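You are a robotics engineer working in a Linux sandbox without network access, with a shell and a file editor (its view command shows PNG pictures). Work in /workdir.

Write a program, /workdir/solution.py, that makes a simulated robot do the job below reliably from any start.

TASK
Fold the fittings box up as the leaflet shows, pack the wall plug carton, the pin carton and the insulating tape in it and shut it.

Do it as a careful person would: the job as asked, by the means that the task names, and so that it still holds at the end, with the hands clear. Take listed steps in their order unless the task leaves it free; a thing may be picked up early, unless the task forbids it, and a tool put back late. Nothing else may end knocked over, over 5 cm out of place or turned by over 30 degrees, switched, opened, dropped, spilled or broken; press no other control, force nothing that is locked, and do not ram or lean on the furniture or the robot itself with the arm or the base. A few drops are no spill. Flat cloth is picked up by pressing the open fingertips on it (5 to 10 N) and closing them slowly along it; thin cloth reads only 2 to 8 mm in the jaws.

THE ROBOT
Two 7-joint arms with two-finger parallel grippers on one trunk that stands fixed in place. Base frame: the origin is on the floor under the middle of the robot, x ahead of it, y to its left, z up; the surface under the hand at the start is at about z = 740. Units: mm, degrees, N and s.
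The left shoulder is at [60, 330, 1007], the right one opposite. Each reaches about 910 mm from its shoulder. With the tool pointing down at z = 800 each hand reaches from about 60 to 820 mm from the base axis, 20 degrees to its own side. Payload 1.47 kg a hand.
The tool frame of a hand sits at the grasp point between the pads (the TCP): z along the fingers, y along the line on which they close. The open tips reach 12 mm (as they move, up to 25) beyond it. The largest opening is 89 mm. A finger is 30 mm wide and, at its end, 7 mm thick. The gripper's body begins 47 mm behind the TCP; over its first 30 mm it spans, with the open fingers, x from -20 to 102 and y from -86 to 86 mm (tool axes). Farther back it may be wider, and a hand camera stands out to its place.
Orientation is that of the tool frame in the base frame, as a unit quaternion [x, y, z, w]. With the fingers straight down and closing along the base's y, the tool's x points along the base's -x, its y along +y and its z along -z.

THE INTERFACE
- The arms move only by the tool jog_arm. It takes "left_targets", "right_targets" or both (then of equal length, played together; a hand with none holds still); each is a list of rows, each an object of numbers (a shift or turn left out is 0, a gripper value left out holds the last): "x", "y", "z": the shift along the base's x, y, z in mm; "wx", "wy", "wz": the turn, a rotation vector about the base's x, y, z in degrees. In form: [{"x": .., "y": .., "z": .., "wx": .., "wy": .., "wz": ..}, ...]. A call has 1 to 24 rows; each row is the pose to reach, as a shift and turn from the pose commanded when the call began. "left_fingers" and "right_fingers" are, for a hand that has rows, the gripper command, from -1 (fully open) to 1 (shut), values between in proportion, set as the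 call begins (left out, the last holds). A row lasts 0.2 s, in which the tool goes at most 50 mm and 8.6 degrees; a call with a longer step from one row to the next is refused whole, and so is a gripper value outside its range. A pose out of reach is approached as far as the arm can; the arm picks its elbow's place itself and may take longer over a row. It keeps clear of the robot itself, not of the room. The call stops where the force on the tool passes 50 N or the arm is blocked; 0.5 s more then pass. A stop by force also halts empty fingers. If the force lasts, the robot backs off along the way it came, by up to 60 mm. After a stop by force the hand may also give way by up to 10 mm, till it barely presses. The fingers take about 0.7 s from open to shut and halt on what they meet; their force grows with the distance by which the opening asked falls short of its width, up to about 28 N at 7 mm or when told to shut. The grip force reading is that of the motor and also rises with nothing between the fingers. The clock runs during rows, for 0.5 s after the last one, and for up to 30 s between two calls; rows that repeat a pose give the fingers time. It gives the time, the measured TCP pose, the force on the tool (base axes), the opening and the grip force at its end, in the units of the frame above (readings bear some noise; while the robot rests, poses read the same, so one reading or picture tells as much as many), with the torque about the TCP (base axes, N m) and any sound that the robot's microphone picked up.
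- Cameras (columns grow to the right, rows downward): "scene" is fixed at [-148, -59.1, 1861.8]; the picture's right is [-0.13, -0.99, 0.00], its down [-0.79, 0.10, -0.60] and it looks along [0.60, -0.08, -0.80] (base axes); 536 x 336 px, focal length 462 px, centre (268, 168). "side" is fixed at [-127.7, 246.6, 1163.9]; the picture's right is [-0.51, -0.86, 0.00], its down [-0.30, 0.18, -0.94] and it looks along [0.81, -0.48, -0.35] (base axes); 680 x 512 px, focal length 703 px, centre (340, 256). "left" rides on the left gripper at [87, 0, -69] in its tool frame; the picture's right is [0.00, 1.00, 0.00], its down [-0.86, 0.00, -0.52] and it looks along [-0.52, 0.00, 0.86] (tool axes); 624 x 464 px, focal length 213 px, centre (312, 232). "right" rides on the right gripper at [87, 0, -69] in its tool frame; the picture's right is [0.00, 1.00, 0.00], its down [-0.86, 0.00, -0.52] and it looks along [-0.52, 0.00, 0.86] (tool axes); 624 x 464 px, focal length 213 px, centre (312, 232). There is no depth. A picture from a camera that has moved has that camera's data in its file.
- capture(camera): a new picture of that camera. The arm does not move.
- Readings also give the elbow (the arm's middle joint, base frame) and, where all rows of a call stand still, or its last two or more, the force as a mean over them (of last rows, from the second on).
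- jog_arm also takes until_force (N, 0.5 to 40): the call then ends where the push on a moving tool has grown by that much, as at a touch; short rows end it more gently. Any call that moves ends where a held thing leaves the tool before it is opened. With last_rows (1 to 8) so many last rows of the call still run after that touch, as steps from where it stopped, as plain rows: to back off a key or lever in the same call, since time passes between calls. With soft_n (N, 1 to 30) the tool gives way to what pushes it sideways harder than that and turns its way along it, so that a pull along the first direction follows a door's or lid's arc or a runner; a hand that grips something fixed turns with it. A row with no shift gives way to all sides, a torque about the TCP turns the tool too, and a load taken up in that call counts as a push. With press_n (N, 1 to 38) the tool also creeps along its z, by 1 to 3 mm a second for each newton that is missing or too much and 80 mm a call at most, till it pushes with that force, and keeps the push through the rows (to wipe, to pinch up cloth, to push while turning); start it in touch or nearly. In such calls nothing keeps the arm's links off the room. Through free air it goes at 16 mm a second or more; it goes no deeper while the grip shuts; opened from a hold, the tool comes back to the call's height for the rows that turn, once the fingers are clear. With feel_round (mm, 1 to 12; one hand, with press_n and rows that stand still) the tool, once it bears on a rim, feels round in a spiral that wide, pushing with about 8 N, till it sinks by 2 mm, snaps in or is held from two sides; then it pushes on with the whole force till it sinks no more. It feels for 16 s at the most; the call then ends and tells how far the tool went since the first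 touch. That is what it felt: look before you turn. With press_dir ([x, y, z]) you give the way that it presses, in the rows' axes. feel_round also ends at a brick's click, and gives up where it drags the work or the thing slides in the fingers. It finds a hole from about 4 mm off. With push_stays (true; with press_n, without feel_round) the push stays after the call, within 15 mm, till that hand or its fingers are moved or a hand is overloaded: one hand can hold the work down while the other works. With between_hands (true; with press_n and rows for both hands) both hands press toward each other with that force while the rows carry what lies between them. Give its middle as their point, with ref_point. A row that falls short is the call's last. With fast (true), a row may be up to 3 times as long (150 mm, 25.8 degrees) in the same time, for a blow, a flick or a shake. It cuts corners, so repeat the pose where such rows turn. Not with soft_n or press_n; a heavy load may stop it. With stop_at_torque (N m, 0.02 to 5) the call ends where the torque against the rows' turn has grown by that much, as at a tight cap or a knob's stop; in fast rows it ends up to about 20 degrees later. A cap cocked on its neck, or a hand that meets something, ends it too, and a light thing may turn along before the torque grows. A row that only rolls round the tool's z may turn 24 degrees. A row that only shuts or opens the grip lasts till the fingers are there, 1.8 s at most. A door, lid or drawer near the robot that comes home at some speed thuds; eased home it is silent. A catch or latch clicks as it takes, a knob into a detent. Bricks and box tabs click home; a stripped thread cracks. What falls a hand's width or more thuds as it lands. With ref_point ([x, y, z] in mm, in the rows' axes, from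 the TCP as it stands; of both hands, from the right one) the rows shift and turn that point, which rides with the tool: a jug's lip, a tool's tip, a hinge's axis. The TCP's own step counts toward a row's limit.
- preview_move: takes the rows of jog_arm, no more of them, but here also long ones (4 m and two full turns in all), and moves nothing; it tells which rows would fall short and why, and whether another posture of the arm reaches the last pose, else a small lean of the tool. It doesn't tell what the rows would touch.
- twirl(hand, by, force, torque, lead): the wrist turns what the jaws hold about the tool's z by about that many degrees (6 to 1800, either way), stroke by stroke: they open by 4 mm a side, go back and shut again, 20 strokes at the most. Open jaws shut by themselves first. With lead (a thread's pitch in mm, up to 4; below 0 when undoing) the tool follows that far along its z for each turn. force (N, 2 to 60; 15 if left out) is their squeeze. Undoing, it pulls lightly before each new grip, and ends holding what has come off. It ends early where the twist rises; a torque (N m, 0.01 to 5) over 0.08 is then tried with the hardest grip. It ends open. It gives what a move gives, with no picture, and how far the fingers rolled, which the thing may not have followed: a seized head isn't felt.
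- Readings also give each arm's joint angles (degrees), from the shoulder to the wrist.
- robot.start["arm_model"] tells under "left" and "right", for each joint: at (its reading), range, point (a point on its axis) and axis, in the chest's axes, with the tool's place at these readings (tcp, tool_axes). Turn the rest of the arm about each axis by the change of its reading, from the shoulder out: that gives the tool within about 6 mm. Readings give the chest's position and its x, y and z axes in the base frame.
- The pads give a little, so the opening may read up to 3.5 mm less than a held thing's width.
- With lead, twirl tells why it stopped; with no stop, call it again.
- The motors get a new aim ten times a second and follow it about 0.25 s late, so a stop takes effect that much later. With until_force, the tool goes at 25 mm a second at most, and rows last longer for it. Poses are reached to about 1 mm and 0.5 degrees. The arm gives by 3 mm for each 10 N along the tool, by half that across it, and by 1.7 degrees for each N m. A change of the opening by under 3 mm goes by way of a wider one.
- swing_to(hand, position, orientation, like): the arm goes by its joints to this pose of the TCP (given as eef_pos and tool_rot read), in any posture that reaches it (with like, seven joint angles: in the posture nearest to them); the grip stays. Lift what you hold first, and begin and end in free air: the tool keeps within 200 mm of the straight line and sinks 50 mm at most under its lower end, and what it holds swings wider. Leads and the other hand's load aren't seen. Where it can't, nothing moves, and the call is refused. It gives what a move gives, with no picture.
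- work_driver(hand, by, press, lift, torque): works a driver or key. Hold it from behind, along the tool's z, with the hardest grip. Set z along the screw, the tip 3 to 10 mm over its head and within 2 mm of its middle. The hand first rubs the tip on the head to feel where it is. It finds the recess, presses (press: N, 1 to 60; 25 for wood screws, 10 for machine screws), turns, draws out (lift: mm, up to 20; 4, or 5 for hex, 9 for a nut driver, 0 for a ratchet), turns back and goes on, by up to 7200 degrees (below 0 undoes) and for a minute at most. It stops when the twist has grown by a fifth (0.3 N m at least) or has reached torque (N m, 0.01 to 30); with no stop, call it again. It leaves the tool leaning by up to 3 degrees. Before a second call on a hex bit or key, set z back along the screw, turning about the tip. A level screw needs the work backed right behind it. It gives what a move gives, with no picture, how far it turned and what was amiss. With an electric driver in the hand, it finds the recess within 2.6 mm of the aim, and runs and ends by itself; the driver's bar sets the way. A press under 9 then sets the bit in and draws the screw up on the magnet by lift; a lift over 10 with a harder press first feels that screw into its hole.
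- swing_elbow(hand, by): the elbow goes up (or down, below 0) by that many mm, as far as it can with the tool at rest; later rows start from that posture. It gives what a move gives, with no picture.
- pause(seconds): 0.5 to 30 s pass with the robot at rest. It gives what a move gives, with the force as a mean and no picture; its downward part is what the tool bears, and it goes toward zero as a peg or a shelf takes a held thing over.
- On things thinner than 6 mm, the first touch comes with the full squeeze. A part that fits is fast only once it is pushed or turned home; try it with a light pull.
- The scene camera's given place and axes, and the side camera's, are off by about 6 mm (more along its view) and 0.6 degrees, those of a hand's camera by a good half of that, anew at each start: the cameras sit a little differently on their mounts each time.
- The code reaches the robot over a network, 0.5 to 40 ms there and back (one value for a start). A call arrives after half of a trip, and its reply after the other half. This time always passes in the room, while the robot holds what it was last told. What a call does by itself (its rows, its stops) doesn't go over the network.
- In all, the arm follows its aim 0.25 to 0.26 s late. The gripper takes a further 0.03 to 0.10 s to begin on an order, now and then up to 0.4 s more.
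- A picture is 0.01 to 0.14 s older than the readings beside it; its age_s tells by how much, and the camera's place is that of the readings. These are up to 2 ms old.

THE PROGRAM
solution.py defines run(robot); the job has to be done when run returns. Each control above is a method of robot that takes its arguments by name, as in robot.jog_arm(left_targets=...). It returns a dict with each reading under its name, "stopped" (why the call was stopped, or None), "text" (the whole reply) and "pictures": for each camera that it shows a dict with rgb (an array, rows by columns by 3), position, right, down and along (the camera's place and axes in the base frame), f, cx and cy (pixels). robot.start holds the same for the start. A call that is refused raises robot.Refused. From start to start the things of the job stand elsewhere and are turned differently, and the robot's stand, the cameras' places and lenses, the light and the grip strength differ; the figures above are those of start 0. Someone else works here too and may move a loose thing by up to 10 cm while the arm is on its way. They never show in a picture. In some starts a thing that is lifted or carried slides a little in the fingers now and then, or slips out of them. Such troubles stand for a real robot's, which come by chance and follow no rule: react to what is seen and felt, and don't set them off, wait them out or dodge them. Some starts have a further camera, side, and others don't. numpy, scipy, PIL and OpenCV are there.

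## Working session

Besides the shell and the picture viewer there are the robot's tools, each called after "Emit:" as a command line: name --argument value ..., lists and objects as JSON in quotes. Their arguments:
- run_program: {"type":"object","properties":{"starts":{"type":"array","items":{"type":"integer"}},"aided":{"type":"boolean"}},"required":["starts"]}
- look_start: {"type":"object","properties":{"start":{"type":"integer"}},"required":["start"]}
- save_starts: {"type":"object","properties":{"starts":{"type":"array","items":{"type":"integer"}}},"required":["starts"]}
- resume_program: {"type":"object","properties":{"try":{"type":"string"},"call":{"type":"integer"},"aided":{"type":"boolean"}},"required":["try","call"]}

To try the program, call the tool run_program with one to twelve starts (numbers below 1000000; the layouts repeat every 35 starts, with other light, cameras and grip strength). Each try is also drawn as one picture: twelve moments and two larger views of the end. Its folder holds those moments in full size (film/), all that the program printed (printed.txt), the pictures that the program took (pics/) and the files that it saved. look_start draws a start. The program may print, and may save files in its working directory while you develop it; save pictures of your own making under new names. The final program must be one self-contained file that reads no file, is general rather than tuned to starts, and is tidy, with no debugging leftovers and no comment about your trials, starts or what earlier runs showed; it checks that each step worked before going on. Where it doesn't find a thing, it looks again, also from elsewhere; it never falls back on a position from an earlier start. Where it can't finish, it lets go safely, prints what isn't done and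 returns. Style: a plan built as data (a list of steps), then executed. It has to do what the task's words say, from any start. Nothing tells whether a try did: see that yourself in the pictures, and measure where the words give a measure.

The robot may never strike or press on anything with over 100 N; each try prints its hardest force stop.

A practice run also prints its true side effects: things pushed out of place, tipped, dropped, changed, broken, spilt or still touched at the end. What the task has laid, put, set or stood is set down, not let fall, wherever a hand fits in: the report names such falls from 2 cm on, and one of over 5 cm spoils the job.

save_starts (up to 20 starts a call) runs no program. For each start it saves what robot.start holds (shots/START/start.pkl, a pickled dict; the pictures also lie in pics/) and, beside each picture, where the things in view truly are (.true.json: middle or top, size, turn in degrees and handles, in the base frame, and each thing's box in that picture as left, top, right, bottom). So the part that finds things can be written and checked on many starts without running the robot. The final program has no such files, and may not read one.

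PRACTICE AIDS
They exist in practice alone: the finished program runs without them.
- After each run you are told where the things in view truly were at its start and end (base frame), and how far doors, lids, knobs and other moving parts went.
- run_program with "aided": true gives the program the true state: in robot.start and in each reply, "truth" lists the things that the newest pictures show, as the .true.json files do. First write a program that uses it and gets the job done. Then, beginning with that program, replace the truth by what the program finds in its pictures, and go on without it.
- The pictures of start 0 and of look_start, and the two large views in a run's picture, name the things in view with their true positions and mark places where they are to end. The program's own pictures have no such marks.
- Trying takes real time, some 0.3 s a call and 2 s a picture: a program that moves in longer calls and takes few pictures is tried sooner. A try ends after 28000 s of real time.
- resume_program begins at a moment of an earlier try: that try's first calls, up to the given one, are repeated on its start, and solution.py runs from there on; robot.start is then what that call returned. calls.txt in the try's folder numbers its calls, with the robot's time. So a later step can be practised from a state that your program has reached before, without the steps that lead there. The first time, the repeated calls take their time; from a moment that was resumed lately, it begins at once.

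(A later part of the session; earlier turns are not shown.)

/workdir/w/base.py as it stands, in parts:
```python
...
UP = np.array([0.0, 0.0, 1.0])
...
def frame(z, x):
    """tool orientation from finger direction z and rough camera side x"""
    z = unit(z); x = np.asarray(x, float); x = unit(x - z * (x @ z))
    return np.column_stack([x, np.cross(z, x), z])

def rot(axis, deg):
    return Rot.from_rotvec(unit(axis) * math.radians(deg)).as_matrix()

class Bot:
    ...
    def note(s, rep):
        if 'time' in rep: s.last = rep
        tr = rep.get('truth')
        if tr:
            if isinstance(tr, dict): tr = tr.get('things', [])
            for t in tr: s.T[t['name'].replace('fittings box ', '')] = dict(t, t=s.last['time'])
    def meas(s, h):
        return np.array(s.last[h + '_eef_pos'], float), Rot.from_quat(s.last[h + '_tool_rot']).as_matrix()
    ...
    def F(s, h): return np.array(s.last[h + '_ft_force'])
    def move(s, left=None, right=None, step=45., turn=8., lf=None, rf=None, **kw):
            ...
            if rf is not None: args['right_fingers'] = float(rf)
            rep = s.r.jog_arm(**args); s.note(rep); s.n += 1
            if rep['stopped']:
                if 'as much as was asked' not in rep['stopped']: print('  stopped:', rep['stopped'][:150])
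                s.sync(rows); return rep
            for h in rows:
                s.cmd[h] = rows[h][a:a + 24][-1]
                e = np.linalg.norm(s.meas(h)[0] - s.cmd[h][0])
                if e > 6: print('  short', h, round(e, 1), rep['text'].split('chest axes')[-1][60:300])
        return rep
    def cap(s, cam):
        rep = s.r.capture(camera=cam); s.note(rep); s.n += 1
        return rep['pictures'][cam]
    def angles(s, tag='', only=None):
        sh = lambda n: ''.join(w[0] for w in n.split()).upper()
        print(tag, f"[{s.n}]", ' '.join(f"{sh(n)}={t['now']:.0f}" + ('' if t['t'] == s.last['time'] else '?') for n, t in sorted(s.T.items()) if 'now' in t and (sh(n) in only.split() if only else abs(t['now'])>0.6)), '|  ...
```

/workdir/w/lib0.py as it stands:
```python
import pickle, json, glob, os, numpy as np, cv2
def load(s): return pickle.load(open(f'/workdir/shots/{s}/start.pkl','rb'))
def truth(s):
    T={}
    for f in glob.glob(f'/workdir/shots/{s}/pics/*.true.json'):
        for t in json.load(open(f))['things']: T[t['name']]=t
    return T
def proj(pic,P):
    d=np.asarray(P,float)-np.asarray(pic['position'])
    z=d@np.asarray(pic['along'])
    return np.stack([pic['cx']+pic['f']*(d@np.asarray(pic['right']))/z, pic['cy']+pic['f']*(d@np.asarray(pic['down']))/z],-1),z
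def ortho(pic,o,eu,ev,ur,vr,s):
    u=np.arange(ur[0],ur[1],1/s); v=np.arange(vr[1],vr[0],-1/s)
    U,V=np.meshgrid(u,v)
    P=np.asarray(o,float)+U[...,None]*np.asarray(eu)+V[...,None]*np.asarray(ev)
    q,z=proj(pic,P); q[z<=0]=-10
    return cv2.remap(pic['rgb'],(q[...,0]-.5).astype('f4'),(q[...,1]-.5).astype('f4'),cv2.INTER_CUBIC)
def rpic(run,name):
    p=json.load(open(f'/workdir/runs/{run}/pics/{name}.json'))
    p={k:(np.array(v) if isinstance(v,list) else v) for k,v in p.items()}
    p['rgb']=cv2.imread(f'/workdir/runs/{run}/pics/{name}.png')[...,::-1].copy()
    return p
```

Emit:
run_program --starts '[21]' --aided true

```text
start 21: the program ran to its end; ended at 27 s after 20 calls; force stops 0; side effects: fit box is still touched; picture: runs/006_start21/film.png
truly, at the start (base frame, mm): fittings box middle [596.0, -26.0, 741.0], turned -90.0 degrees; wall plug carton middle [745.0, 224.0, 749.0], turned 44.0 degrees; fittings box inside top [600.0, -26.0, 742.0], turned -90.0 degrees; pin carton middle [730.0, -273.0, 748.0], turned -117.0 degrees; insulating tape middle [637.0, 209.0, 748.0], turned 174.0 degrees; fittings box right front ear middle [523.0, -125.0, 741.0], turned to -0.0 degrees (shut 90.0, open 0.0); fittings box front wall middle [521.0, -26.0, 741.0], turned to 0.0 degrees (shut 90.0, open 0.0); fittings box right wall top middle [595.0, -161.0, 741.0], turned to -0.0 degrees (shut 90.0, open 0.0); fittings box right outer wall middle [595.0, -133.0, 741.0], turned to -0.0 degrees (shut 90.0, open 0.0); fittings box right inner wall middle [595.0, -189.0, 741.0], turned to -0.0 degrees (shut 90.0, open 0.0); fittings box right back ear middle [668.0, -126.0, 741.0], turned to 0.0 degrees (shut 90.0, open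 0.0); fittings box left front ear middle [523.0, 73.0, 741.0], turned to -0.0 degrees (shut 90.0, open 0.0); wide washer middle [560.0, -403.0, 759.0], turned 0.0 degrees; fittings box back wall middle [670.0, -26.0, 741.0], turned to -0.0 degrees (shut 90.0, open 0.0); fittings box left outer wall middle [596.0, 81.0, 741.0], turned to -0.0 degrees (shut 90.0, open 0.0); fittings box left inner wall middle [596.0, 137.0, 741.0], turned to -0.0 degrees (shut 90.0, open 0.0)
truly, at the end (base frame, mm): fittings box middle [597.0, -27.0, 741.0], turned -90.0 degrees; wall plug carton middle [745.0, 224.0, 749.0], turned 44.0 degrees; fittings box inside top [601.0, -27.0, 742.0], turned -90.0 degrees; pin carton middle [730.0, -273.0, 748.0], turned -117.0 degrees; insulating tape middle [637.0, 209.0, 748.0], turned 174.0 degrees; fittings box left outer wall middle [597.0, 80.0, 741.0], turned to 0.0 degrees (shut 90.0, open 0.0); fittings box back wall middle [671.0, -27.0, 741.0], turned to 0.0 degrees (shut 90.0, open 0.0); fittings box front wall middle [522.0, -27.0, 741.0], turned to 0.0 degrees (shut 90.0, open 0.0); fittings box left back ear middle [669.0, 72.0, 741.0], turned to 0.0 degrees (shut 90.0, open 0.0); fittings box left front ear middle [524.0, 72.0, 741.0], turned to 0.0 degrees (shut 90.0, open 0.0); fittings box left wall top middle [597.0, 108.0, 741.0], turned to -0.0 degrees (shut 90.0, open 0.0); fittings box right inner wall middle [596.0, -190.0, 741.0], turned to -0.0 degrees (shut 90.0, open 0.0); fittings box left inner wall middle [597.0, 136.0, 741.0], turned to -0.0 degrees (shut 90.0, open 0.0); fittings box right wall top middle [596.0, -163.0, 741.0], turned to -0.0 degrees (shut 90.0, open 0.0); fittings box right outer wall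 middle [596.0, -134.0, 741.0], turned to 0.0 degrees (shut 90.0, open 0.0); fittings box right back ear middle [669.0, -127.0, 741.0], turned to 0.0 degrees (shut 90.0, open 0.0)
truly, parts that move: fittings box right front ear turns from 90 (shut) to 0 (open) degrees: -0 at the start, -0 to -0 on the way, -0 at the end; fittings box front wall turns from 90 (shut) to 0 (open) degrees: 0 at the start, 0 to 0 on the way, 0 at the end; fittings box right wall top turns from 90 (shut) to 0 (open) degrees: -0 at the start, -0 to -0 on the way, -0 at the end; fittings box right outer wall turns from 90 (shut) to 0 (open) degrees: -0 at the start, -0 to -0 on the way, 0 at the end; fittings box right inner wall turns from 90 (shut) to 0 (open) degrees: -0 at the start, -0 to -0 on the way, -0 at the end; fittings box right back ear turns from 90 (shut) to 0 (open) degrees: 0 at the start, 0 to 0 on the way, 0 at the end; fittings box left front ear turns from 90 (shut) to 0 (open) degrees: -0 at the start, -0 to -0 on the way, 0 at the end; fittings box back wall turns from 90 (shut) to 0 (open) degrees: -0 at the start, -0 to -0 on the way, 0 at the end
25 [-31.4   1.8  25.4] [-1.1  0.9  4.6] [203.5  -1.8  24.3] [-1.4  0.6  2.8]
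24 [-30.5   2.5  25.1] [0.8 0.8 5.5] [203.5  -1.8  24.3] [-1.4 -0.8  2.1]
23 [-30.5   2.4  25.2] [ 0.4 -0.7  5.7] [203.5  -1.4  24.2] [-3.1  0.1  4.8]
22 [-30.5   2.4  25.1] [0.7 0.7 7.5] [203.6  -1.3  24.2] [-2.2 -0.6  4.8]
21 [-30.5   2.2  25. ] [ 1.6 -0.3  8.2] [203.5  -1.1  24.2] [-3.4  1.4  6.1]
[203.5  -1.1  24.3] [-0.7  1.5  3.2]
[201.4   0.7  24.5] [ 0.6 -0.5  0.4]
 [10]  | box 597.0 -27.0 741.0 -90.0 0 F [ 0.2 -0.2  1.3] [ 0.6 -0.5  0.4]
2[200.8   0.1  26.3] [11]  | box 597.0 -27.0 741.0 -90.0 0 F [0.2 0.2 2.7] [-0.1 -0.6 -0.2]
4[200.3  -0.5  30.7] [12]  | box 597.0 -27.0 741.0 -90.0 0 F [-0.1 -0.1  2.1] [ 0.2  0.6 -0.9]
8[199.9  -0.4  37.7] [13]  | box 597.0 -27.0 741.0 -90.0 0 F [-0.3 -0.2  2.2] [-0.6 -0.2 -1. ]
12[199.   -0.7  45.7] [14]  | box 597.0 -27.0 741.0 -90.0 0 F [-0.6 -0.2  2.8] [-1.4  1.1 -0.4]
20[194.9  -0.5  61.5] [15]  | box 597.0 -27.0 741.0 -90.0 0 F [-0.8  0.   1.9] [0.6 0.1 0.6]
30[188.1  -1.6  77.5] [16]  | box 597.0 -27.0 741.0 -90.0 0 F [-0.4  0.2  1.9] [-0.1  0.3  0.5]
 [17]  | box 597.0 -27.0 741.0 -90.0 0 F [-0.4  0.2  1.9] [-0.1  0.3  0.5]
rel [18]  | box 597.0 -27.0 741.0 -90.0 0 F [0.  1.4 2.1] [ 0.4 -0.1 -0.5]
rel [19]  | box 597.0 -27.0 741.0 -90.0 0 F [-0.3  0.7  1.9] [ 0.3 -0.4 -0.5]
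```

```bash
cd /workdir; cat > w/e2.py <<'E'
def run(robot):
    b = Bot(robot)
    A=np.array
    D = frame([0,0,-1],[-1,0,0])
    c=A([595.5,-26.3,740.])
    def P(u,v,z): return c+A([v,-u,z])
    def U(h):
        p=b.meas(h)[0]-c; return A([-p[1],p[0],p[2]])
    RL=rot([1,0,0],-25)@D
    b.move(left=(P(-30,0,120),RL), right=(P(205,0,120),D), lf=1, rf=1)
    b.move(left=(P(-30,0,30),RL), right=(P(205,0,30),D))
    for z in (18,15,12):
        b.move(left=[(P(-30,0,z),RL)]*3,right=[(P(205,0,23.5),D)]*3); print(z,U('left'),b.F('left'),U('right'),b.F('right'))
    for u in (198,195,192,190):
        b.move(right=[(P(u,0,23.5),D)]*3); b.angles(str(u)+str(U('right')))
    b.cap('right'); b.angles()
    u0,z0=190,24
    Rr=110
    for a in (2,4,8,12,20,30):
        t=math.radians(a)
        b.move(right=[(P(u0-Rr*(1-math.cos(t)),0,z0+Rr*math.sin(t)),D)],step=2)
        b.angles(str(a)+str(U('right')))
    b.cap('right'); b.angles()
    p=b.cmd['right'][0]
    b.move(right=(p+A([0,-40,30]),D)); b.angles('rel')
    b.note(robot.pause(seconds=3)); b.cap('right'); b.angles('rel')
E
cat w/base.py w/e2.py > solution.py
```

```text
(no output)
```

Emit:
run_program --starts '[21]' --aided true

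```text
start 21: the program ran to its end; ended at 25 s after 20 calls; force stops 0; side effects: fit box is still touched; picture: runs/007_start21/film.png
truly, at the start (base frame, mm): fittings box middle [596.0, -26.0, 741.0], turned -90.0 degrees; wall plug carton middle [745.0, 224.0, 749.0], turned 44.0 degrees; fittings box inside top [600.0, -26.0, 742.0], turned -90.0 degrees; pin carton middle [730.0, -273.0, 748.0], turned -117.0 degrees; insulating tape middle [637.0, 209.0, 748.0], turned 174.0 degrees; fittings box right front ear middle [523.0, -125.0, 741.0], turned to -0.0 degrees (shut 90.0, open 0.0); fittings box front wall middle [521.0, -26.0, 741.0], turned to 0.0 degrees (shut 90.0, open 0.0); fittings box right wall top middle [595.0, -161.0, 741.0], turned to -0.0 degrees (shut 90.0, open 0.0); fittings box right outer wall middle [595.0, -133.0, 741.0], turned to -0.0 degrees (shut 90.0, open 0.0); fittings box right inner wall middle [595.0, -189.0, 741.0], turned to -0.0 degrees (shut 90.0, open 0.0); fittings box right back ear middle [668.0, -126.0, 741.0], turned to 0.0 degrees (shut 90.0, open 0.0); fittings box left front ear middle [523.0, 73.0, 741.0], turned to -0.0 degrees (shut 90.0, open 0.0); wide washer middle [560.0, -403.0, 759.0], turned 0.0 degrees; fittings box back wall middle [670.0, -26.0, 741.0], turned to -0.0 degrees (shut 90.0, open 0.0); fittings box left outer wall middle [596.0, 81.0, 741.0], turned to -0.0 degrees (shut 90.0, open 0.0); fittings box left inner wall middle [596.0, 137.0, 741.0], turned to -0.0 degrees (shut 90.0, open 0.0)
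truly, at the end (base frame, mm): fittings box middle [598.0, -28.0, 741.0], turned -90.0 degrees; wall plug carton middle [745.0, 224.0, 749.0], turned 44.0 degrees; fittings box inside top [602.0, -28.0, 742.0], turned -90.0 degrees; pin carton middle [730.0, -273.0, 748.0], turned -117.0 degrees; insulating tape middle [637.0, 209.0, 748.0], turned 174.0 degrees; fittings box left outer wall middle [598.0, 79.0, 741.0], turned to 0.0 degrees (shut 90.0, open 0.0); fittings box back wall middle [672.0, -28.0, 741.0], turned to 0.0 degrees (shut 90.0, open 0.0); fittings box front wall middle [524.0, -27.0, 741.0], turned to 0.1 degrees (shut 90.0, open 0.0); fittings box left back ear middle [671.0, 71.0, 741.0], turned to 0.0 degrees (shut 90.0, open 0.0); fittings box left front ear middle [525.0, 72.0, 741.0], turned to 0.0 degrees (shut 90.0, open 0.0); fittings box left wall top middle [598.0, 108.0, 741.0], turned to -0.0 degrees (shut 90.0, open 0.0); fittings box right inner wall middle [597.0, -191.0, 741.0], turned to -0.0 degrees (shut 90.0, open 0.0); fittings box right wall top middle [597.0, -163.0, 741.0], turned to -0.0 degrees (shut 90.0, open 0.0); fittings box left inner wall middle [598.0, 135.0, 741.0], turned to -0.0 degrees (shut 90.0, open 0.0); fittings box right outer wall middle [597.0, -135.0, 741.0], turned to 0.0 degrees (shut 90.0, open 0.0); fittings box right back ear middle [670.0, -127.0, 741.0], turned to 0.0 degrees (shut 90.0, open 0.0)
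truly, parts that move: fittings box right front ear turns from 90 (shut) to 0 (open) degrees: -0 at the start, -0 to -0 on the way, 0 at the end; fittings box front wall turns from 90 (shut) to 0 (open) degrees: 0 at the start, 0 to 0.1 on the way, 0.1 at the end; fittings box right wall top turns from 90 (shut) to 0 (open) degrees: -0 at the start, -0 to -0 on the way, -0 at the end; fittings box right outer wall turns from 90 (shut) to 0 (open) degrees: -0 at the start, -0 to -0 on the way, 0 at the end; fittings box right inner wall turns from 90 (shut) to 0 (open) degrees: -0 at the start, -0 to -0 on the way, -0 at the end; fittings box right back ear turns from 90 (shut) to 0 (open) degrees: 0 at the start, 0 to 0 on the way, 0 at the end; fittings box left front ear turns from 90 (shut) to 0 (open) degrees: -0 at the start, -0 to -0 on the way, 0 at the end; fittings box back wall turns from 90 (shut) to 0 (open) degrees: -0 at the start, -0 to -0 on the way, 0 at the end
  short left 8.2 
18 [-30.2   4.2  25. ] [0.5 0.7 9. ] [203.5  -1.8  24.4] [-2.2 -0.1  3.9]
  short left 10.5 , 1.0]]
15 [-30.2   4.2  24.6] [-2.3  3.1 14.6] [203.5  -1.8  24.4] [-1.8 -0.9  3.3]
  short left 13.2 , 1.0]]
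12 [-30.2   4.2  24.5] [-4.   3.1 17.9] [203.5  -1.8  24.4] [-1.7 -0.1  3.6]
198[197.9  -1.7  24.2] [6]  | box 597.0 -27.0 741.0 -90.0 0 F [-3.2  2.6 18.6] [-1.1 -0.9  3.6]
195[195.7  -1.4  25.6] [7]  | box 597.0 -27.0 741.0 -90.0 0 F [-3.   2.7 18.3] [-0.8 -1.6  6.3]
192[192.6  -0.8  26.2] [8]  | box 597.0 -27.0 741.0 -90.0 0 F [-2.7  2.4 18.1] [-1.6 -3.1  5.8]
190[190.7  -0.6  26.2] [9]  | box 597.0 -27.0 741.0 -90.0 0 F [-2.4  2.3 17.1] [-0.7 -3.2  5.6]
 [10]  | box 597.0 -27.0 741.0 -90.0 0 F [-2.4  2.3 17.1] [-0.7 -3.2  5.6]
2[189.1  -0.4  27.5] [11]  | box 597.0 -27.0 741.0 -90.0 0 F [-3.1  2.3 18.7] [-0.1 -0.6 -0.2]
4[188.8  -0.1  31.4] [12]  | box 597.0 -27.0 741.0 -90.0 0 F [-2.9  1.8 17.6] [-0.3  0.6  0.1]
8[188.1   0.6  39.5] [13]  | box 597.0 -27.0 741.0 -90.0 0 F [-2.6  2.4 17.8] [ 0.4 -0.4  0.8]
12[186.8  -0.8  46.7] [14]  | box 598.0 -27.0 741.0 -90.0 0 F [-2.7  3.  17.9] [0.4 0.6 1. ]
20[183.2   0.7  61.9] [15]  | box 598.0 -28.0 741.0 -90.0 0 F [-3.3  2.4 18.3] [0.5 0.  0.1]
30[174.6   0.7  79. ] [16]  | box 598.0 -28.0 741.0 -90.0 0 F [-2.7  1.8 17.4] [-0.5 -0.4 -0.7]
 [17]  | box 598.0 -28.0 741.0 -90.0 0 F [-2.7  1.8 17.4] [-0.5 -0.4 -0.7]
rel [18]  | box 598.0 -28.0 741.0 -90.0 0 F [-2.4  1.9 17.6] [-0.4  1.2  0.3]
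rel [19]  | box 598.0 -28.0 741.0 -90.0 0 F [-2.6  1.7 19.2] [-0.3  0.1 -0.1]
```

```bash
cd /workdir; cat > w/e3.py <<'E'
def run(robot):
    b = Bot(robot)
    A=np.array
    D = frame([0,0,-1],[-1,0,0])
    c=A([595.5,-26.3,740.])
    def P(u,v,z): return c+A([v,-u,z])
    def U(h):
        p=b.meas(h)[0]-c; return A([-p[1],p[0],p[2]])
    RL=rot([1,0,0],-25)@D
    RR=rot([1,0,0],3.5)@D
    b.move(left=(P(-60,0,120),RL), right=(P(152,0,120),RR), lf=1, rf=-1)
    b.move(left=(P(-60,0,30),RL), right=(P(152,0,30),RR))
    b.move(left=[(P(-60,0,14),RL)]*3,right=[(P(152,0,20),RR)]*3)
    for z in (17,15,14,13):
        b.move(right=[(P(152,0,z),RR)]*3); print(z,U('left'),b.F('left'),U('right'),b.F('right'))
    b.cap('left')
    for u in (148,145,143,141):
        b.move(right=[(P(u,0,13),RR)]*3); b.angles(str(u)+str(U('right')))
    b.cap('right'); b.angles()
    u0,z0=141,14
    Rr=110
    for a in (2,4,8,12,20,30):
        t=math.radians(a)
        b.move(right=[(P(u0-Rr*(1-math.cos(t)),0,z0+Rr*math.sin(t)),RR)],step=2)
        b.angles(str(a)+str(U('right')))
    b.cap('right'); b.cap('left'); b.angles()
    p=b.cmd['right'][0]
    b.move(right=(p+A([0,-20,0]),D)); b.move(right=(p+A([0,-20,50]),D)); b.angles('rel')
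    b.note(robot.pause(seconds=3)); b.cap('right'); b.angles('rel')
    # finger portraits
    b.move(left=(P(-100,-60,200),D), lf=-1)
    b.move(right=(P(-5,-105,200),rot([1,0,0],50)@D),rf=-0.0); b.cap('left'); print(U('right'))
E
sed -i 's/if e > 6: print/if e > 16: print/' w/base.py
cat w/base.py w/e3.py > solution.py
```

```text
(no output)
```

Emit:
run_program --starts '[21]' --aided true

```text
start 21: the program ran to its end; ended at 32 s after 28 calls; force stops 0; side effects: none; picture: runs/008_start21/film.png
truly, at the start (base frame, mm): fittings box middle [596.0, -26.0, 741.0], turned -90.0 degrees; wall plug carton middle [745.0, 224.0, 749.0], turned 44.0 degrees; fittings box inside top [600.0, -26.0, 742.0], turned -90.0 degrees; pin carton middle [730.0, -273.0, 748.0], turned -117.0 degrees; insulating tape middle [637.0, 209.0, 748.0], turned 174.0 degrees; fittings box right front ear middle [523.0, -125.0, 741.0], turned to -0.0 degrees (shut 90.0, open 0.0); fittings box front wall middle [521.0, -26.0, 741.0], turned to 0.0 degrees (shut 90.0, open 0.0); fittings box right wall top middle [595.0, -161.0, 741.0], turned to -0.0 degrees (shut 90.0, open 0.0); fittings box right outer wall middle [595.0, -133.0, 741.0], turned to -0.0 degrees (shut 90.0, open 0.0); fittings box right inner wall middle [595.0, -189.0, 741.0], turned to -0.0 degrees (shut 90.0, open 0.0); fittings box right back ear middle [668.0, -126.0, 741.0], turned to 0.0 degrees (shut 90.0, open 0.0); fittings box left front ear middle [523.0, 73.0, 741.0], turned to -0.0 degrees (shut 90.0, open 0.0); wide washer middle [560.0, -403.0, 759.0], turned 0.0 degrees; fittings box back wall middle [670.0, -26.0, 741.0], turned to -0.0 degrees (shut 90.0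, open 0.0); fittings box left outer wall middle [596.0, 81.0, 741.0], turned to -0.0 degrees (shut 90.0, open 0.0); fittings box left inner wall middle [596.0, 137.0, 741.0], turned to -0.0 degrees (shut 90.0, open 0.0)
truly, at the end (base frame, mm): fittings box middle [594.0, -23.0, 741.0], turned -90.0 degrees; wall plug carton middle [745.0, 224.0, 749.0], turned 44.0 degrees; fittings box inside top [598.0, -24.0, 742.0], turned -90.0 degrees; pin carton middle [730.0, -273.0, 748.0], turned -117.0 degrees; insulating tape middle [637.0, 209.0, 748.0], turned 174.0 degrees; fittings box left front ear middle [521.0, 76.0, 741.0], turned to 0.0 degrees (shut 90.0, open 0.0); fittings box front wall middle [519.0, -23.0, 741.0], turned to 0.2 degrees (shut 90.0, open 0.0); fittings box left outer wall middle [594.0, 83.0, 741.0], turned to 0.0 degrees (shut 90.0, open 0.0); fittings box left wall top middle [594.0, 112.0, 741.0], turned to -0.0 degrees (shut 90.0, open 0.0); fittings box left inner wall middle [594.0, 139.0, 741.0], turned to -0.0 degrees (shut 90.0, open 0.0); fittings box right front ear middle [520.0, -122.0, 741.0], turned to 0.0 degrees (shut 90.0, open 0.0); fittings box left back ear middle [667.0, 75.0, 741.0], turned to 0.0 degrees (shut 90.0, open 0.0); fittings box right outer wall middle [593.0, -130.0, 741.0], turned to 0.2 degrees (shut 90.0, open 0.0); fittings box back wall middle [668.0, -24.0, 741.0], turned to 0.0 degrees (shut 90.0, open 0.0); fittings box right wall top middle [593.0, -159.0, 741.0], turned to 0.0 degrees (shut 90.0, open 0.0); fittings box right inner wall middle [593.0, -186.0, 741.0], turned to 0.0 degrees (shut 90.0, open 0.0)
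truly, parts that move: fittings box right front ear turns from 90 (shut) to 0 (open) degrees: -0 at the start, -0 to -0 on the way, 0 at the end; fittings box front wall turns from 90 (shut) to 0 (open) degrees: 0 at the start, 0 to 0.2 on the way, 0.2 at the end; fittings box right wall top turns from 90 (shut) to 0 (open) degrees: -0 at the start, -0 to -0 on the way, 0 at the end; fittings box right outer wall turns from 90 (shut) to 0 (open) degrees: -0 at the start, -0 to 0.2 on the way, 0.2 at the end; fittings box right inner wall turns from 90 (shut) to 0 (open) degrees: -0 at the start, -0 to -0 on the way, 0 at the end; fittings box right back ear turns from 90 (shut) to 0 (open) degrees: 0 at the start, 0 to 0 on the way, 0 at the end; fittings box left front ear turns from 90 (shut) to 0 (open) degrees: -0 at the start, -0 to -0 on the way, 0 at the end; fittings box back wall turns from 90 (shut) to 0 (open) degrees: -0 at the start, -0 to 0.1 on the way, 0 at the end
17 [-60.3   4.6  24.4] [-4.3  3.5 16.8] [152.   -1.8  16. ] [ 0.  -0.1 -1. ]
15 [-60.3   4.6  24.4] [-3.9  1.8 16.6] [151.4  -1.1  14.9] [ 0.5 -0.7  2. ]
14 [-60.2   4.7  24.4] [-3.   2.3 17.2] [151.3  -1.1  14.8] [-0.2  0.1  2.8]
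13 [-60.2   4.7  24.4] [-3.   2.  16.9] [151.3  -1.1  14.8] [-0.1  0.5  4.7]
148[148.5  -1.2  14.9] [9]  | box 598.0 -28.0 741.0 -90.0 0 F [-3.2  1.1 17.5] [ 0.2 -2.4  4.4]
145[146.4  -0.9  15.6] [10]  | box 598.0 -28.0 741.0 -90.0 0 F [-2.6  2.  17. ] [-1.3 -2.5  6.2]
143[145.1  -0.6  16. ] [11]  | box 598.0 -28.0 741.0 -90.0 0 F [-2.2  1.6 16.4] [-1.4 -3.7  6.6]
141[143.6  -0.2  16.5] [12]  | box 598.0 -28.0 741.0 -90.0 0 F [-4.1  1.4 17.7] [-1.  -2.9  5.4]
 [13]  | box 598.0 -28.0 741.0 -90.0 0 F [-4.1  1.4 17.7] [-1.  -2.9  5.4]
2[140.3  -0.4  17.1] [14]  | box 598.0 -28.0 741.0 -90.0 0 F [-2.9  2.5 18. ] [-0.6  0.2  0.2]
4[140.4  -0.8  21.8] [15]  | box 598.0 -28.0 741.0 -90.0 0 F [-3.3  2.6 17.3] [ 0.2 -0.2  0.5]
8[138.9   0.9  29.5] [16]  | box 598.0 -28.0 741.0 -90.0 0 F [-2.7  2.2 16.6] [-0.6 -0.5  0.5]
12[137.6  -0.3  36.9] [17]  | box 598.0 -28.0 741.0 -90.0 0 F [-2.1  2.2 17.6] [ 0.6 -0.2 -0.4]
20[133.5   0.3  52. ] [18]  | box 598.0 -28.0 741.0 -90.0 0 F [-3.3  1.1 16.9] [-0.1  1.1 -0.2]
30[125.7   1.   69.6] [19]  | box 598.0 -28.0 741.0 -90.0 0 F [-2.4  0.9 16.7] [-0.5 -0.1  0.3]
 [21]  | box 598.0 -28.0 741.0 -90.0 0 F [-2.4  0.9 16.7] [-0.5 -0.1  0.3]
rel [23]  | box 598.0 -28.0 741.0 -90.0 0 F [-2.9  0.9 16.7] [ 0.8 -0.4  0. ]
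rel [24]  | box 598.0 -28.0 741.0 -90.0 0 F [-3.1  0.9 16.5] [ 0.3  0.1 -0.2]
[  -6.1 -106.9  198.8]
```

```bash
cd /workdir; ls runs/008_start21/pics/*.png | tail -7; python3 - <<'E'
import cv2,numpy as np,glob
L=sorted(glob.glob('runs/008_start21/pics/*_left.png')); R=sorted(glob.glob('runs/008_start21/pics/*_right.png'))
a=cv2.imread(L[-1]); b=cv2.imread(R[1])
g=lambda im:(255*(im/255.)**0.55).astype('u1')
cv2.imwrite('w/a.png',np.hstack([cv2.resize(g(a[60:400,60:460]),None,fx=2,fy=2,interpolation=cv2.INTER_CUBIC),cv2.resize(g(b[240:410,60:260]),None,fx=4,fy=4,interpolation=cv2.INTER_CUBIC)]))
E
```

```text
runs/008_start21/pics/000_side.png
runs/008_start21/pics/009_left.png
runs/008_start21/pics/015_right.png
runs/008_start21/pics/024_right.png
runs/008_start21/pics/025_left.png
runs/008_start21/pics/030_right.png
runs/008_start21/pics/033_left.png
```

View /workdir/w/a.png

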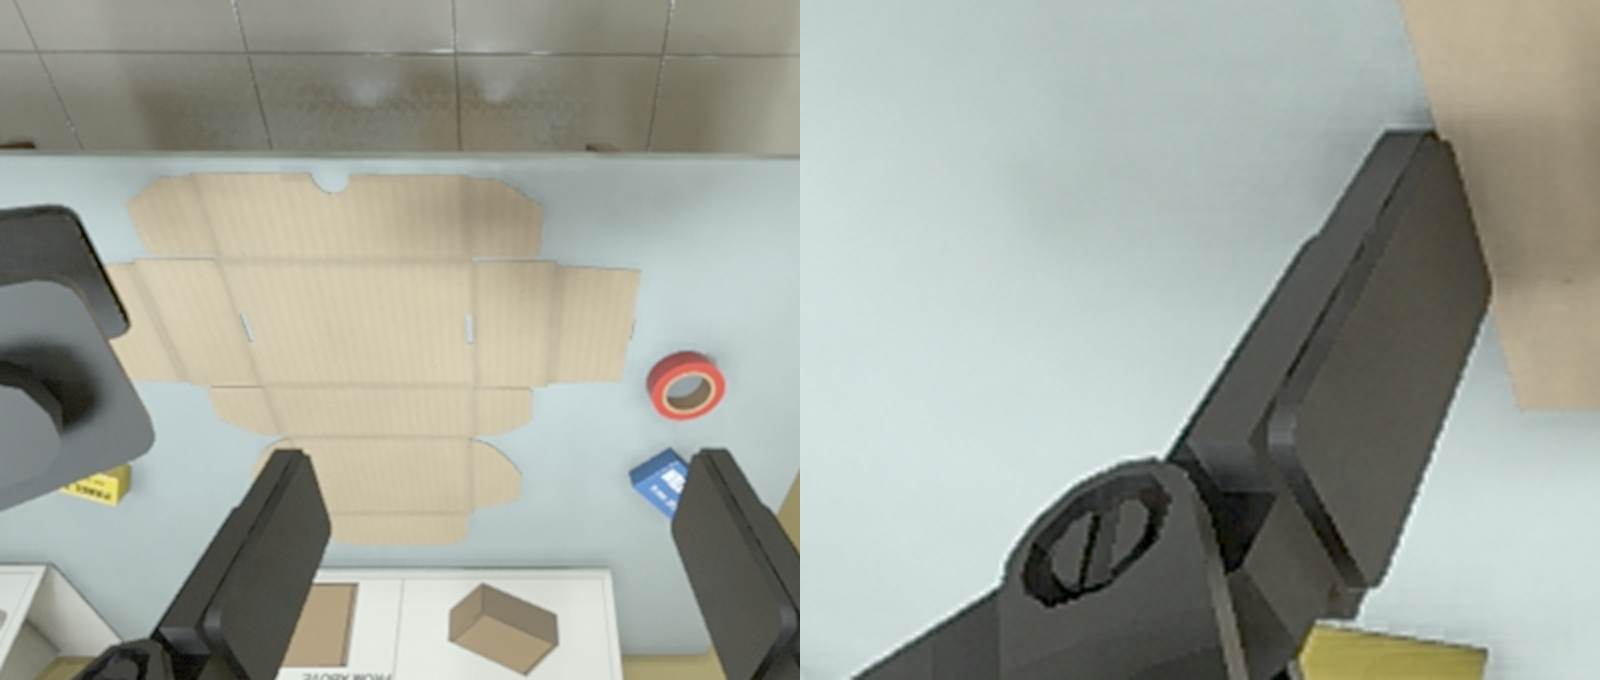

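```bash
cd /workdir; cat > w/e4.py <<'E'
def run(robot):
    b = Bot(robot)
    A=np.array
    D = frame([0,0,-1],[-1,0,0])
    c=A([595.5,-26.3,740.])
    def P(u,v,z): return c+A([v,-u,z])
    def U(h):
        p=b.meas(h)[0]-c; return A([-p[1],p[0],p[2]])
    def tip(u,v,z,R): return (P(u,v,z)-24.3*R[:,2],R)
    RL=rot([1,0,0],-30)@D
    RR=rot([1,0,0],15)@rot([0,1,0],-45)@D
    b.move(left=tip(-30,25,100,RL), right=tip(40,-200,150,RR), lf=1, rf=1)
    b.move(left=tip(-30,25,15,RL))
    b.move(left=[tip(-30,25,0,RL)]*3); b.angles('press'+str(U('left')))
    b.move(left=tip(-30,25-55,0,RL),step=8); b.cap('right'); b.angles('drag'+str(U('left')))
    c[:2]=b.T['fittings box']['centre'][:2]
    p,R=b.cmd['left']; b.move(left=[(p-A([0,0,6]),R)]*2)
    b.move(right=[tip(40,-140,-20,RR),tip(40,-90,-20,RR)])
    def arc(a,r=42,off=9):
        t=math.radians(a); return tip(40,-48.6-r*math.cos(t)-off*math.sin(t),1+r*math.sin(t)-off*math.cos(t),RR)
    for top in (20,45,90,120,150):
        b.move(right=[arc(a) for a in np.linspace(-10,top,max(3,top//8))]+[arc(top)]*2); b.angles(f'at {top} '+str(b.last['right_ft_torque']))
        b.move(right=[arc(a) for a in np.linspace(top,-10,max(3,top//15))]); b.angles('  rel')
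        b.note(robot.pause(seconds=5)); b.cap('right'); b.angles('  5s')
    b.note(robot.pause(seconds=30)); b.cap('right'); b.angles('  35s')
E
cat w/base.py w/e4.py > solution.py
```

```text
(no output)
```

Emit:
run_program --starts '[21]' --aided true

```text
start 21: the program ran to its end; ended at 91 s after 29 calls; force stops 0; side effects: fit box is still touched; picture: runs/009_start21/film.png
truly, at the start (base frame, mm): fittings box middle [596.0, -26.0, 741.0], turned -90.0 degrees; wall plug carton middle [745.0, 224.0, 749.0], turned 44.0 degrees; fittings box inside top [600.0, -26.0, 742.0], turned -90.0 degrees; pin carton middle [730.0, -273.0, 748.0], turned -117.0 degrees; insulating tape middle [637.0, 209.0, 748.0], turned 174.0 degrees; fittings box right front ear middle [523.0, -125.0, 741.0], turned to -0.0 degrees (shut 90.0, open 0.0); fittings box front wall middle [521.0, -26.0, 741.0], turned to 0.0 degrees (shut 90.0, open 0.0); fittings box right wall top middle [595.0, -161.0, 741.0], turned to -0.0 degrees (shut 90.0, open 0.0); fittings box right outer wall middle [595.0, -133.0, 741.0], turned to -0.0 degrees (shut 90.0, open 0.0); fittings box right inner wall middle [595.0, -189.0, 741.0], turned to -0.0 degrees (shut 90.0, open 0.0); fittings box right back ear middle [668.0, -126.0, 741.0], turned to 0.0 degrees (shut 90.0, open 0.0); fittings box left front ear middle [523.0, 73.0, 741.0], turned to -0.0 degrees (shut 90.0, open 0.0); wide washer middle [560.0, -403.0, 759.0], turned 0.0 degrees; fittings box back wall middle [670.0, -26.0, 741.0], turned to -0.0 degrees (shut 90.0, open 0.0); fittings box left outer wall middle [596.0, 81.0, 741.0], turned to -0.0 degrees (shut 90.0, open 0.0); fittings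 box left inner wall middle [596.0, 137.0, 741.0], turned to -0.0 degrees (shut 90.0, open 0.0)
truly, at the end (base frame, mm): fittings box middle [565.0, -32.0, 741.0], turned -87.0 degrees; wall plug carton middle [745.0, 224.0, 749.0], turned 44.0 degrees; fittings box inside top [569.0, -32.0, 742.0], turned -87.0 degrees; pin carton middle [730.0, -273.0, 748.0], turned -117.0 degrees; insulating tape middle [637.0, 209.0, 748.0], turned 174.0 degrees; fittings box left outer wall middle [559.0, 75.0, 741.0], turned to 0.0 degrees (shut 90.0, open 0.0); fittings box front wall middle [507.0, -35.0, 765.0], turned to 68.6 degrees (shut 90.0, open 0.0); fittings box left front ear middle [502.0, 64.0, 764.0], turned to 0.0 degrees (shut 90.0, open 0.0); fittings box back wall middle [639.0, -28.0, 741.0], turned to 0.0 degrees (shut 90.0, open 0.0); fittings box right front ear middle [514.0, -134.0, 764.0], turned to 0.0 degrees (shut 90.0, open 0.0); fittings box left back ear middle [632.0, 71.0, 741.0], turned to 0.1 degrees (shut 90.0, open 0.0); fittings box left wall top middle [557.0, 103.0, 741.0], turned to -0.0 degrees (shut 90.0, open 0.0); fittings box left inner wall middle [555.0, 131.0, 741.0], turned to -0.0 degrees (shut 90.0, open 0.0); fittings box right outer wall middle [571.0, -139.0, 741.0], turned to 0.0 degrees (shut 90.0, open 0.0); fittings box right wall top middle [573.0, -167.0, 741.0], turned to -0.0 degrees (shut 90.0, open 0.0); fittings box lid middle [713.0, -23.0, 741.0], turned to -0.0 degrees (shut 90.0, open 0.0)
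truly, parts that move: fittings box right front ear turns from 90 (shut) to 0 (open) degrees: -0 at the start, -0 to -0 on the way, 0 at the end; fittings box front wall turns from 90 (shut) to 0 (open) degrees: 0 at the start, 0 to 133.8 on the way, 68.6 at the end; fittings box right wall top turns from 90 (shut) to 0 (open) degrees: -0 at the start, -0 to -0 on the way, -0 at the end; fittings box right outer wall turns from 90 (shut) to 0 (open) degrees: -0 at the start, -0 to 0.1 on the way, 0 at the end; fittings box right inner wall turns from 90 (shut) to 0 (open) degrees: -0 at the start, -0 to -0 on the way, -0 at the end; fittings box right back ear turns from 90 (shut) to 0 (open) degrees: 0 at the start, 0 to 0 on the way, 0 at the end; fittings box left front ear turns from 90 (shut) to 0 (open) degrees: -0 at the start, -0 to -0 on the way, 0 at the end; fittings box back wall turns from 90 (shut) to 0 (open) degrees: -0 at the start, -0 to -0 on the way, 0 at the end
press[-43.8  25.8  24.6] [3]  | box 596.0 -27.0 741.0 -90.0 0 F [-1.6  0.8  6.9] [ 0.5 -0.6 -0.4]
drag[-42.5 -25.9  24.8] [5]  | box 563.0 -31.0 741.0 -88.0 0 F [2.1 0.2 3.9] [ 0.5 -0.8 -0.2]
at 20 [-0.02, 0.0, 0.01] [8] FW=29 | box 565.0 -32.0 741.0 -87.0 0 F [ 0.5  1.6 13.2] [-1.1 -0.7 -1.3]
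  rel [9] FW=14 | box 565.0 -32.0 741.0 -87.0 0 F [-0.1  1.1 12.5] [-2.7 -0.7 -0.2]
  5s [10] FW=14 | box 565.0 -32.0 741.0 -87.0 0 F [ 0.   2.  12.9] [-1.6 -1.3  0.6]
at 45 [-0.03, 0.09, 0.04] [11] FW=50 | box 565.0 -32.0 741.0 -87.0 0 F [-0.2  1.9 13.3] [ 0.   1.6 -2.5]
  rel [12] FW=23 | box 565.0 -32.0 741.0 -87.0 0 F [-0.1  1.  12.2] [-0.5  0.1 -0.3]
  5s [13] FW=23 | box 565.0 -32.0 741.0 -87.0 0 F [ 0.6  0.2 12. ] [0.  0.9 0. ]
at 90 [-0.03, -0.04, -0.01] [14] FW=88 | box 565.0 -32.0 741.0 -87.0 0 F [ 1.   0.  12.2] [-2.7  1.3  1. ]
  rel [15] FW=44 | box 565.0 -32.0 741.0 -87.0 0 F [-0.2  1.2 12.2] [-0.3  0.  -0.6]
  5s [16] FW=44 | box 565.0 -32.0 741.0 -87.0 0 F [ 0.1  0.5 12. ] [0.5 0.2 0.1]
at 120 [-0.02, -0.07, 0.01] [17] FW=111 | box 565.0 -32.0 741.0 -87.0 0 F [ 0.6  1.2 12.3] [-0.8 -0.5  1.8]
  rel [18] FW=56 | box 565.0 -32.0 741.0 -87.0 0 F [-1.   0.6 12.5] [0.7 0.5 0.5]
  5s [19] FW=56 | box 565.0 -32.0 741.0 -87.0 0 F [-0.4  0.8 12.7] [-0.5  0.4 -0.2]
at 150 [-0.02, -0.01, 0.01] [20] FW=134 | box 565.0 -32.0 741.0 -87.0 0 F [ 0.   0.6 12.5] [-1.   1.2  1.2]
  rel [21] FW=69 | box 565.0 -32.0 741.0 -87.0 0 F [ 0.7  0.4 12.6] [-0.6 -0.6 -0.4]
  5s [22] FW=69 | box 565.0 -32.0 741.0 -87.0 0 F [ 0.6  0.8 12.2] [-0.2 -1.   0.4]
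  35s [23] FW=69 | box 565.0 -32.0 741.0 -87.0 0 F [-0.2  0.5 12.3] [-0.6  0.2 -0.4]
```

```bash
cd /workdir
cat > w/e5.py <<'E'
def run(robot):
    b = Bot(robot)
    A=np.array
    D = frame([0,0,-1],[-1,0,0])
    c=A([595.5,-26.3,740.])
    def P(u,v,z): return c+A([v,-u,z])
    def U(h):
        p=b.meas(h)[0]-c; return A([-p[1],p[0],p[2]])
    RR=rot([1,0,0],2.5)@D
    b.move(right=(P(152,0,120),RR), lf=1, rf=-1)
    for k,(vv,slope) in enumerate(((0,1.0),(0,0.5),(0,2.0))):
        b.cap('right'); c[:2]=b.T['fittings box']['centre'][:2]
        b.move(right=(P(152,vv,25),RR))
        b.move(right=[(P(152,vv,13.2),RR)]*3); print(U('right'),b.F('right'),b.last['right_tool_rot'])
        b.move(right=[(P(140,vv,13.2),RR)],step=2); b.angles('push'+str(U('right')))
        for d in (5,10,15):
            b.move(right=[(P(140-d,vv,13.2+d*slope),RR)],step=2); b.angles('lift'+str(U('right')))
        b.move(right=[(P(150,vv,40),RR),(P(152,vv,120),RR)]); b.angles('rel')
E
cat w/base.py w/e5.py > solution.py
```

```text
(no output)
```

Emit:
run_program --starts '[21]' --aided true

```text
start 21: the program ran to its end; ended at 32 s after 25 calls; force stops 0; side effects: none; picture: runs/010_start21/film.png
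truly, at the start (base frame, mm): fittings box middle [596.0, -26.0, 741.0], turned -90.0 degrees; wall plug carton middle [745.0, 224.0, 749.0], turned 44.0 degrees; fittings box inside top [600.0, -26.0, 742.0], turned -90.0 degrees; pin carton middle [730.0, -273.0, 748.0], turned -117.0 degrees; insulating tape middle [637.0, 209.0, 748.0], turned 174.0 degrees; fittings box right front ear middle [523.0, -125.0, 741.0], turned to -0.0 degrees (shut 90.0, open 0.0); fittings box front wall middle [521.0, -26.0, 741.0], turned to 0.0 degrees (shut 90.0, open 0.0); fittings box right wall top middle [595.0, -161.0, 741.0], turned to -0.0 degrees (shut 90.0, open 0.0); fittings box right outer wall middle [595.0, -133.0, 741.0], turned to -0.0 degrees (shut 90.0, open 0.0); fittings box right inner wall middle [595.0, -189.0, 741.0], turned to -0.0 degrees (shut 90.0, open 0.0); fittings box right back ear middle [668.0, -126.0, 741.0], turned to 0.0 degrees (shut 90.0, open 0.0); fittings box left front ear middle [523.0, 73.0, 741.0], turned to -0.0 degrees (shut 90.0, open 0.0); wide washer middle [560.0, -403.0, 759.0], turned 0.0 degrees; fittings box back wall middle [670.0, -26.0, 741.0], turned to -0.0 degrees (shut 90.0, open 0.0); fittings box left outer wall middle [596.0, 81.0, 741.0], turned to -0.0 degrees (shut 90.0, open 0.0); fittings box left inner wall middle [596.0, 137.0, 741.0], turned to -0.0 degrees (shut 90.0, open 0.0)
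truly, at the end (base frame, mm): fittings box middle [599.0, -1.0, 741.0], turned -92.0 degrees; wall plug carton middle [745.0, 224.0, 749.0], turned 44.0 degrees; fittings box inside top [603.0, -1.0, 742.0], turned -92.0 degrees; pin carton middle [730.0, -273.0, 748.0], turned -117.0 degrees; insulating tape middle [638.0, 212.0, 748.0], turned 174.0 degrees; fittings box right inner wall middle [594.0, -164.0, 741.0], turned to -0.0 degrees (shut 90.0, open 0.0); fittings box right wall top middle [595.0, -136.0, 741.0], turned to -0.0 degrees (shut 90.0, open 0.0); fittings box right outer wall middle [596.0, -108.0, 741.0], turned to 0.0 degrees (shut 90.0, open 0.0); fittings box right back ear middle [669.0, -102.0, 741.0], turned to 0.0 degrees (shut 90.0, open 0.0); fittings box right front ear middle [523.0, -98.0, 741.0], turned to 0.0 degrees (shut 90.0, open 0.0); fittings box right lid wing middle [745.0, -97.0, 741.0], turned to 0.0 degrees (shut 90.0, open 0.0); fittings box back wall middle [673.0, -3.0, 741.0], turned to -0.0 degrees (shut 90.0, open 0.0); fittings box front wall middle [525.0, 1.0, 741.0], turned to 0.0 degrees (shut 90.0, open 0.0); fittings box lid middle [746.0, -5.0, 741.0], turned to 0.0 degrees (shut 90.0, open 0.0); wide washer middle [560.0, -403.0, 759.0], turned 0.0 degrees; shelf bracket middle [699.0, -395.0, 780.0], turned -86.0 degrees
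truly, parts that move: fittings box right front ear turns from 90 (shut) to 0 (open) degrees: -0 at the start, -0 to -0 on the way, 0 at the end; fittings box front wall turns from 90 (shut) to 0 (open) degrees: 0 at the start, 0 to 0 on the way, 0 at the end; fittings box right wall top turns from 90 (shut) to 0 (open) degrees: -0 at the start, -0 to -0 on the way, -0 at the end; fittings box right outer wall turns from 90 (shut) to 0 (open) degrees: -0 at the start, -0 to -0 on the way, 0 at the end; fittings box right inner wall turns from 90 (shut) to 0 (open) degrees: -0 at the start, -0 to -0 on the way, -0 at the end; fittings box right back ear turns from 90 (shut) to 0 (open) degrees: 0 at the start, 0 to 0 on the way, 0 at the end; fittings box left front ear turns from 90 (shut) to 0 (open) degrees: -0 at the start, -0 to -0 on the way, -0 at the end; fittings box back wall turns from 90 (shut) to 0 (open) degrees: -0 at the start, -0 to -0 on the way, -0 at the end
[151.6  -0.4  14.1] [0.2 0.5 2.3] [0.0, 1.0, 0.02, 0.002]
push[141.1   1.2  14. ] [5]  | box 596.0 -21.0 741.0 -90.0 0 F [ 0.4  0.3 -0.5] [-0.6 -1.5  3.5]
lift[135.7   0.2  18.1] [6]  | box 596.0 -18.0 741.0 -91.0 0 F [-0.2  0.8  0.3] [ 0.  -0.9 -0.8]
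lift[130.4   0.9  23.4] [7]  | box 596.0 -18.0 741.0 -91.0 0 F [-1.   0.3 -0.2] [-0.2 -0.1 -0.1]
lift[125.4   0.2  28.1] [8]  | box 596.0 -18.0 741.0 -91.0 0 F [-0.4  1.1 -0.6] [ 0.6 -0.5  0.9]
rel [9]  | box 596.0 -18.0 741.0 -91.0 0 F [-0.8  0.1 -0.3] [0.2 0.5 0.3]
[152.3   0.1  14.2] [-0.3 -1.5  3.5] [0.001, 1.0, 0.018, 0.002]
push[140.9   0.6  14.1] [13]  | box 597.0 -13.0 741.0 -91.0 0 F [-0.6  0.3  0.1] [-0.5 -2.8  4.1]
lift[135.4   0.5  15. ] [14]  | box 598.0 -7.0 741.0 -91.0 0 F [ 0.6  0.9 -0.2] [-0.5  0.4 -0.3]
lift[130.   -0.2  17.6] [15]  | box 598.0 -7.0 741.0 -91.0 0 F [ 0.2 -0.5 -0.3] [-0.9  1.   0. ]
lift[124.7   0.1  20. ] [16]  | box 598.0 -7.0 741.0 -91.0 0 F [1.  0.  0.4] [-1.1 -0.3  0.3]
rel [17]  | box 598.0 -7.0 741.0 -91.0 0 F [ 0.7 -0.4  0.4] [ 0.2 -0.7 -0.1]
[151.    1.2  14.1] [-0.2 -0.6  3.1] [0.001, 1.0, 0.019, 0.001]
push[140.4   1.4  14.9] [21]  | box 599.0 -2.0 741.0 -91.0 0 F [ 1.1 -0.1 -0.8] [-0.9 -1.3  3.8]
lift[136.3   0.1  23.2] [22]  | box 599.0 -1.0 741.0 -92.0 0 F [ 0.3 -0.9 -0.4] [0.8 0.7 0.4]
lift[129.5   0.4  34.7] [23]  | box 599.0 -1.0 741.0 -92.0 0 F [0.2 0.3 0.8] [ 0.1 -0.2  0.2]
lift[125.8   0.4  42.6] [24]  | box 599.0 -1.0 741.0 -92.0 0 F [0.2 0.  0. ] [ 0.5 -0.3  0.6]
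rel [25]  | box 599.0 -1.0 741.0 -92.0 0 F [ 0.1 -0.5  0.5] [ 0.3 -0.2  0.8]
```

```bash
cd /workdir
cat > w/e6.py <<'E'
def run(robot):
    b = Bot(robot)
    A=np.array
    D = frame([0,0,-1],[-1,0,0])
    b.note(robot.pause(seconds=0.5)); b.cap('right')
    c=A(b.T['fittings box']['centre'])-[0,0,1]; Z=rot(UP,b.T['fittings box']['yaw']); Y=rot(UP,b.T['fittings box']['yaw']+90)
    def P(u,v,z): return c+Z@A([u,v,z])
    def U(h): return Z.T@(b.meas(h)[0]+24.3*b.meas(h)[1][:,2]-c)
    def tip(u,v,z,R): return (P(u,v,z)-24.3*R[:,2],R)
    RR=Y@rot([1,0,0],20)@D
    b.move(right=[tip(50,-110,40,RR)])
    b.move(right=[tip(50,-70,28,RR),tip(50,-45,25,RR),tip(50,-30,20,RR)],step=8); b.angles(str(U('right')))
    for v,z in ((-25,14),(-22,9),(-22,6),(-22,3),(-22,0),(-22,-4)):
        b.move(right=[tip(50,v,z,RR)]*2,step=8); b.angles(str(U('right')))
    b.cap('left');b.cap('right')
    b.move(right=[tip(50,-40,20,RR),tip(50,-90,30,RR)],step=10);b.cap('right'); b.angles('rel')
    # bend back
    b.move(right=[tip(50,-90,80,RR),tip(50,-20,80,RR),tip(50,-20,35,RR),tip(50,-60,30,RR),tip(50,-70,20,RR)],step=15);b.cap('right'); b.angles('back')
    b.move(right=[tip(50,-55,35,RR),tip(50,-20,35,RR)],step=15);b.cap('right'); b.angles('rel')
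    b.move(right=[tip(50,-60,30,RR),tip(50,-70,20,RR),tip(50,-75,2,RR)],step=15);b.cap('right'); b.angles('back')
    b.move(right=[tip(50,-70,20,RR),tip(50,-55,35,RR),tip(50,-20,35,RR)],step=15);b.cap('right'); b.angles('rel')
    for u in (40,30,20,10,0):
        r=robot.preview_move(right_targets=[dict(zip('xyz',map(float,tip(u,25,10,RR)[0]-b.cmd['right'][0])))]); print(u,r['text'][:300])
    print(r.keys())
E
cat w/base.py w/e6.py > solution.py; tail -3 runs/009_start21/calls.txt
```

```text
27 60.7 s capture
28 91.2 s pause
29 91.2 s capture
```

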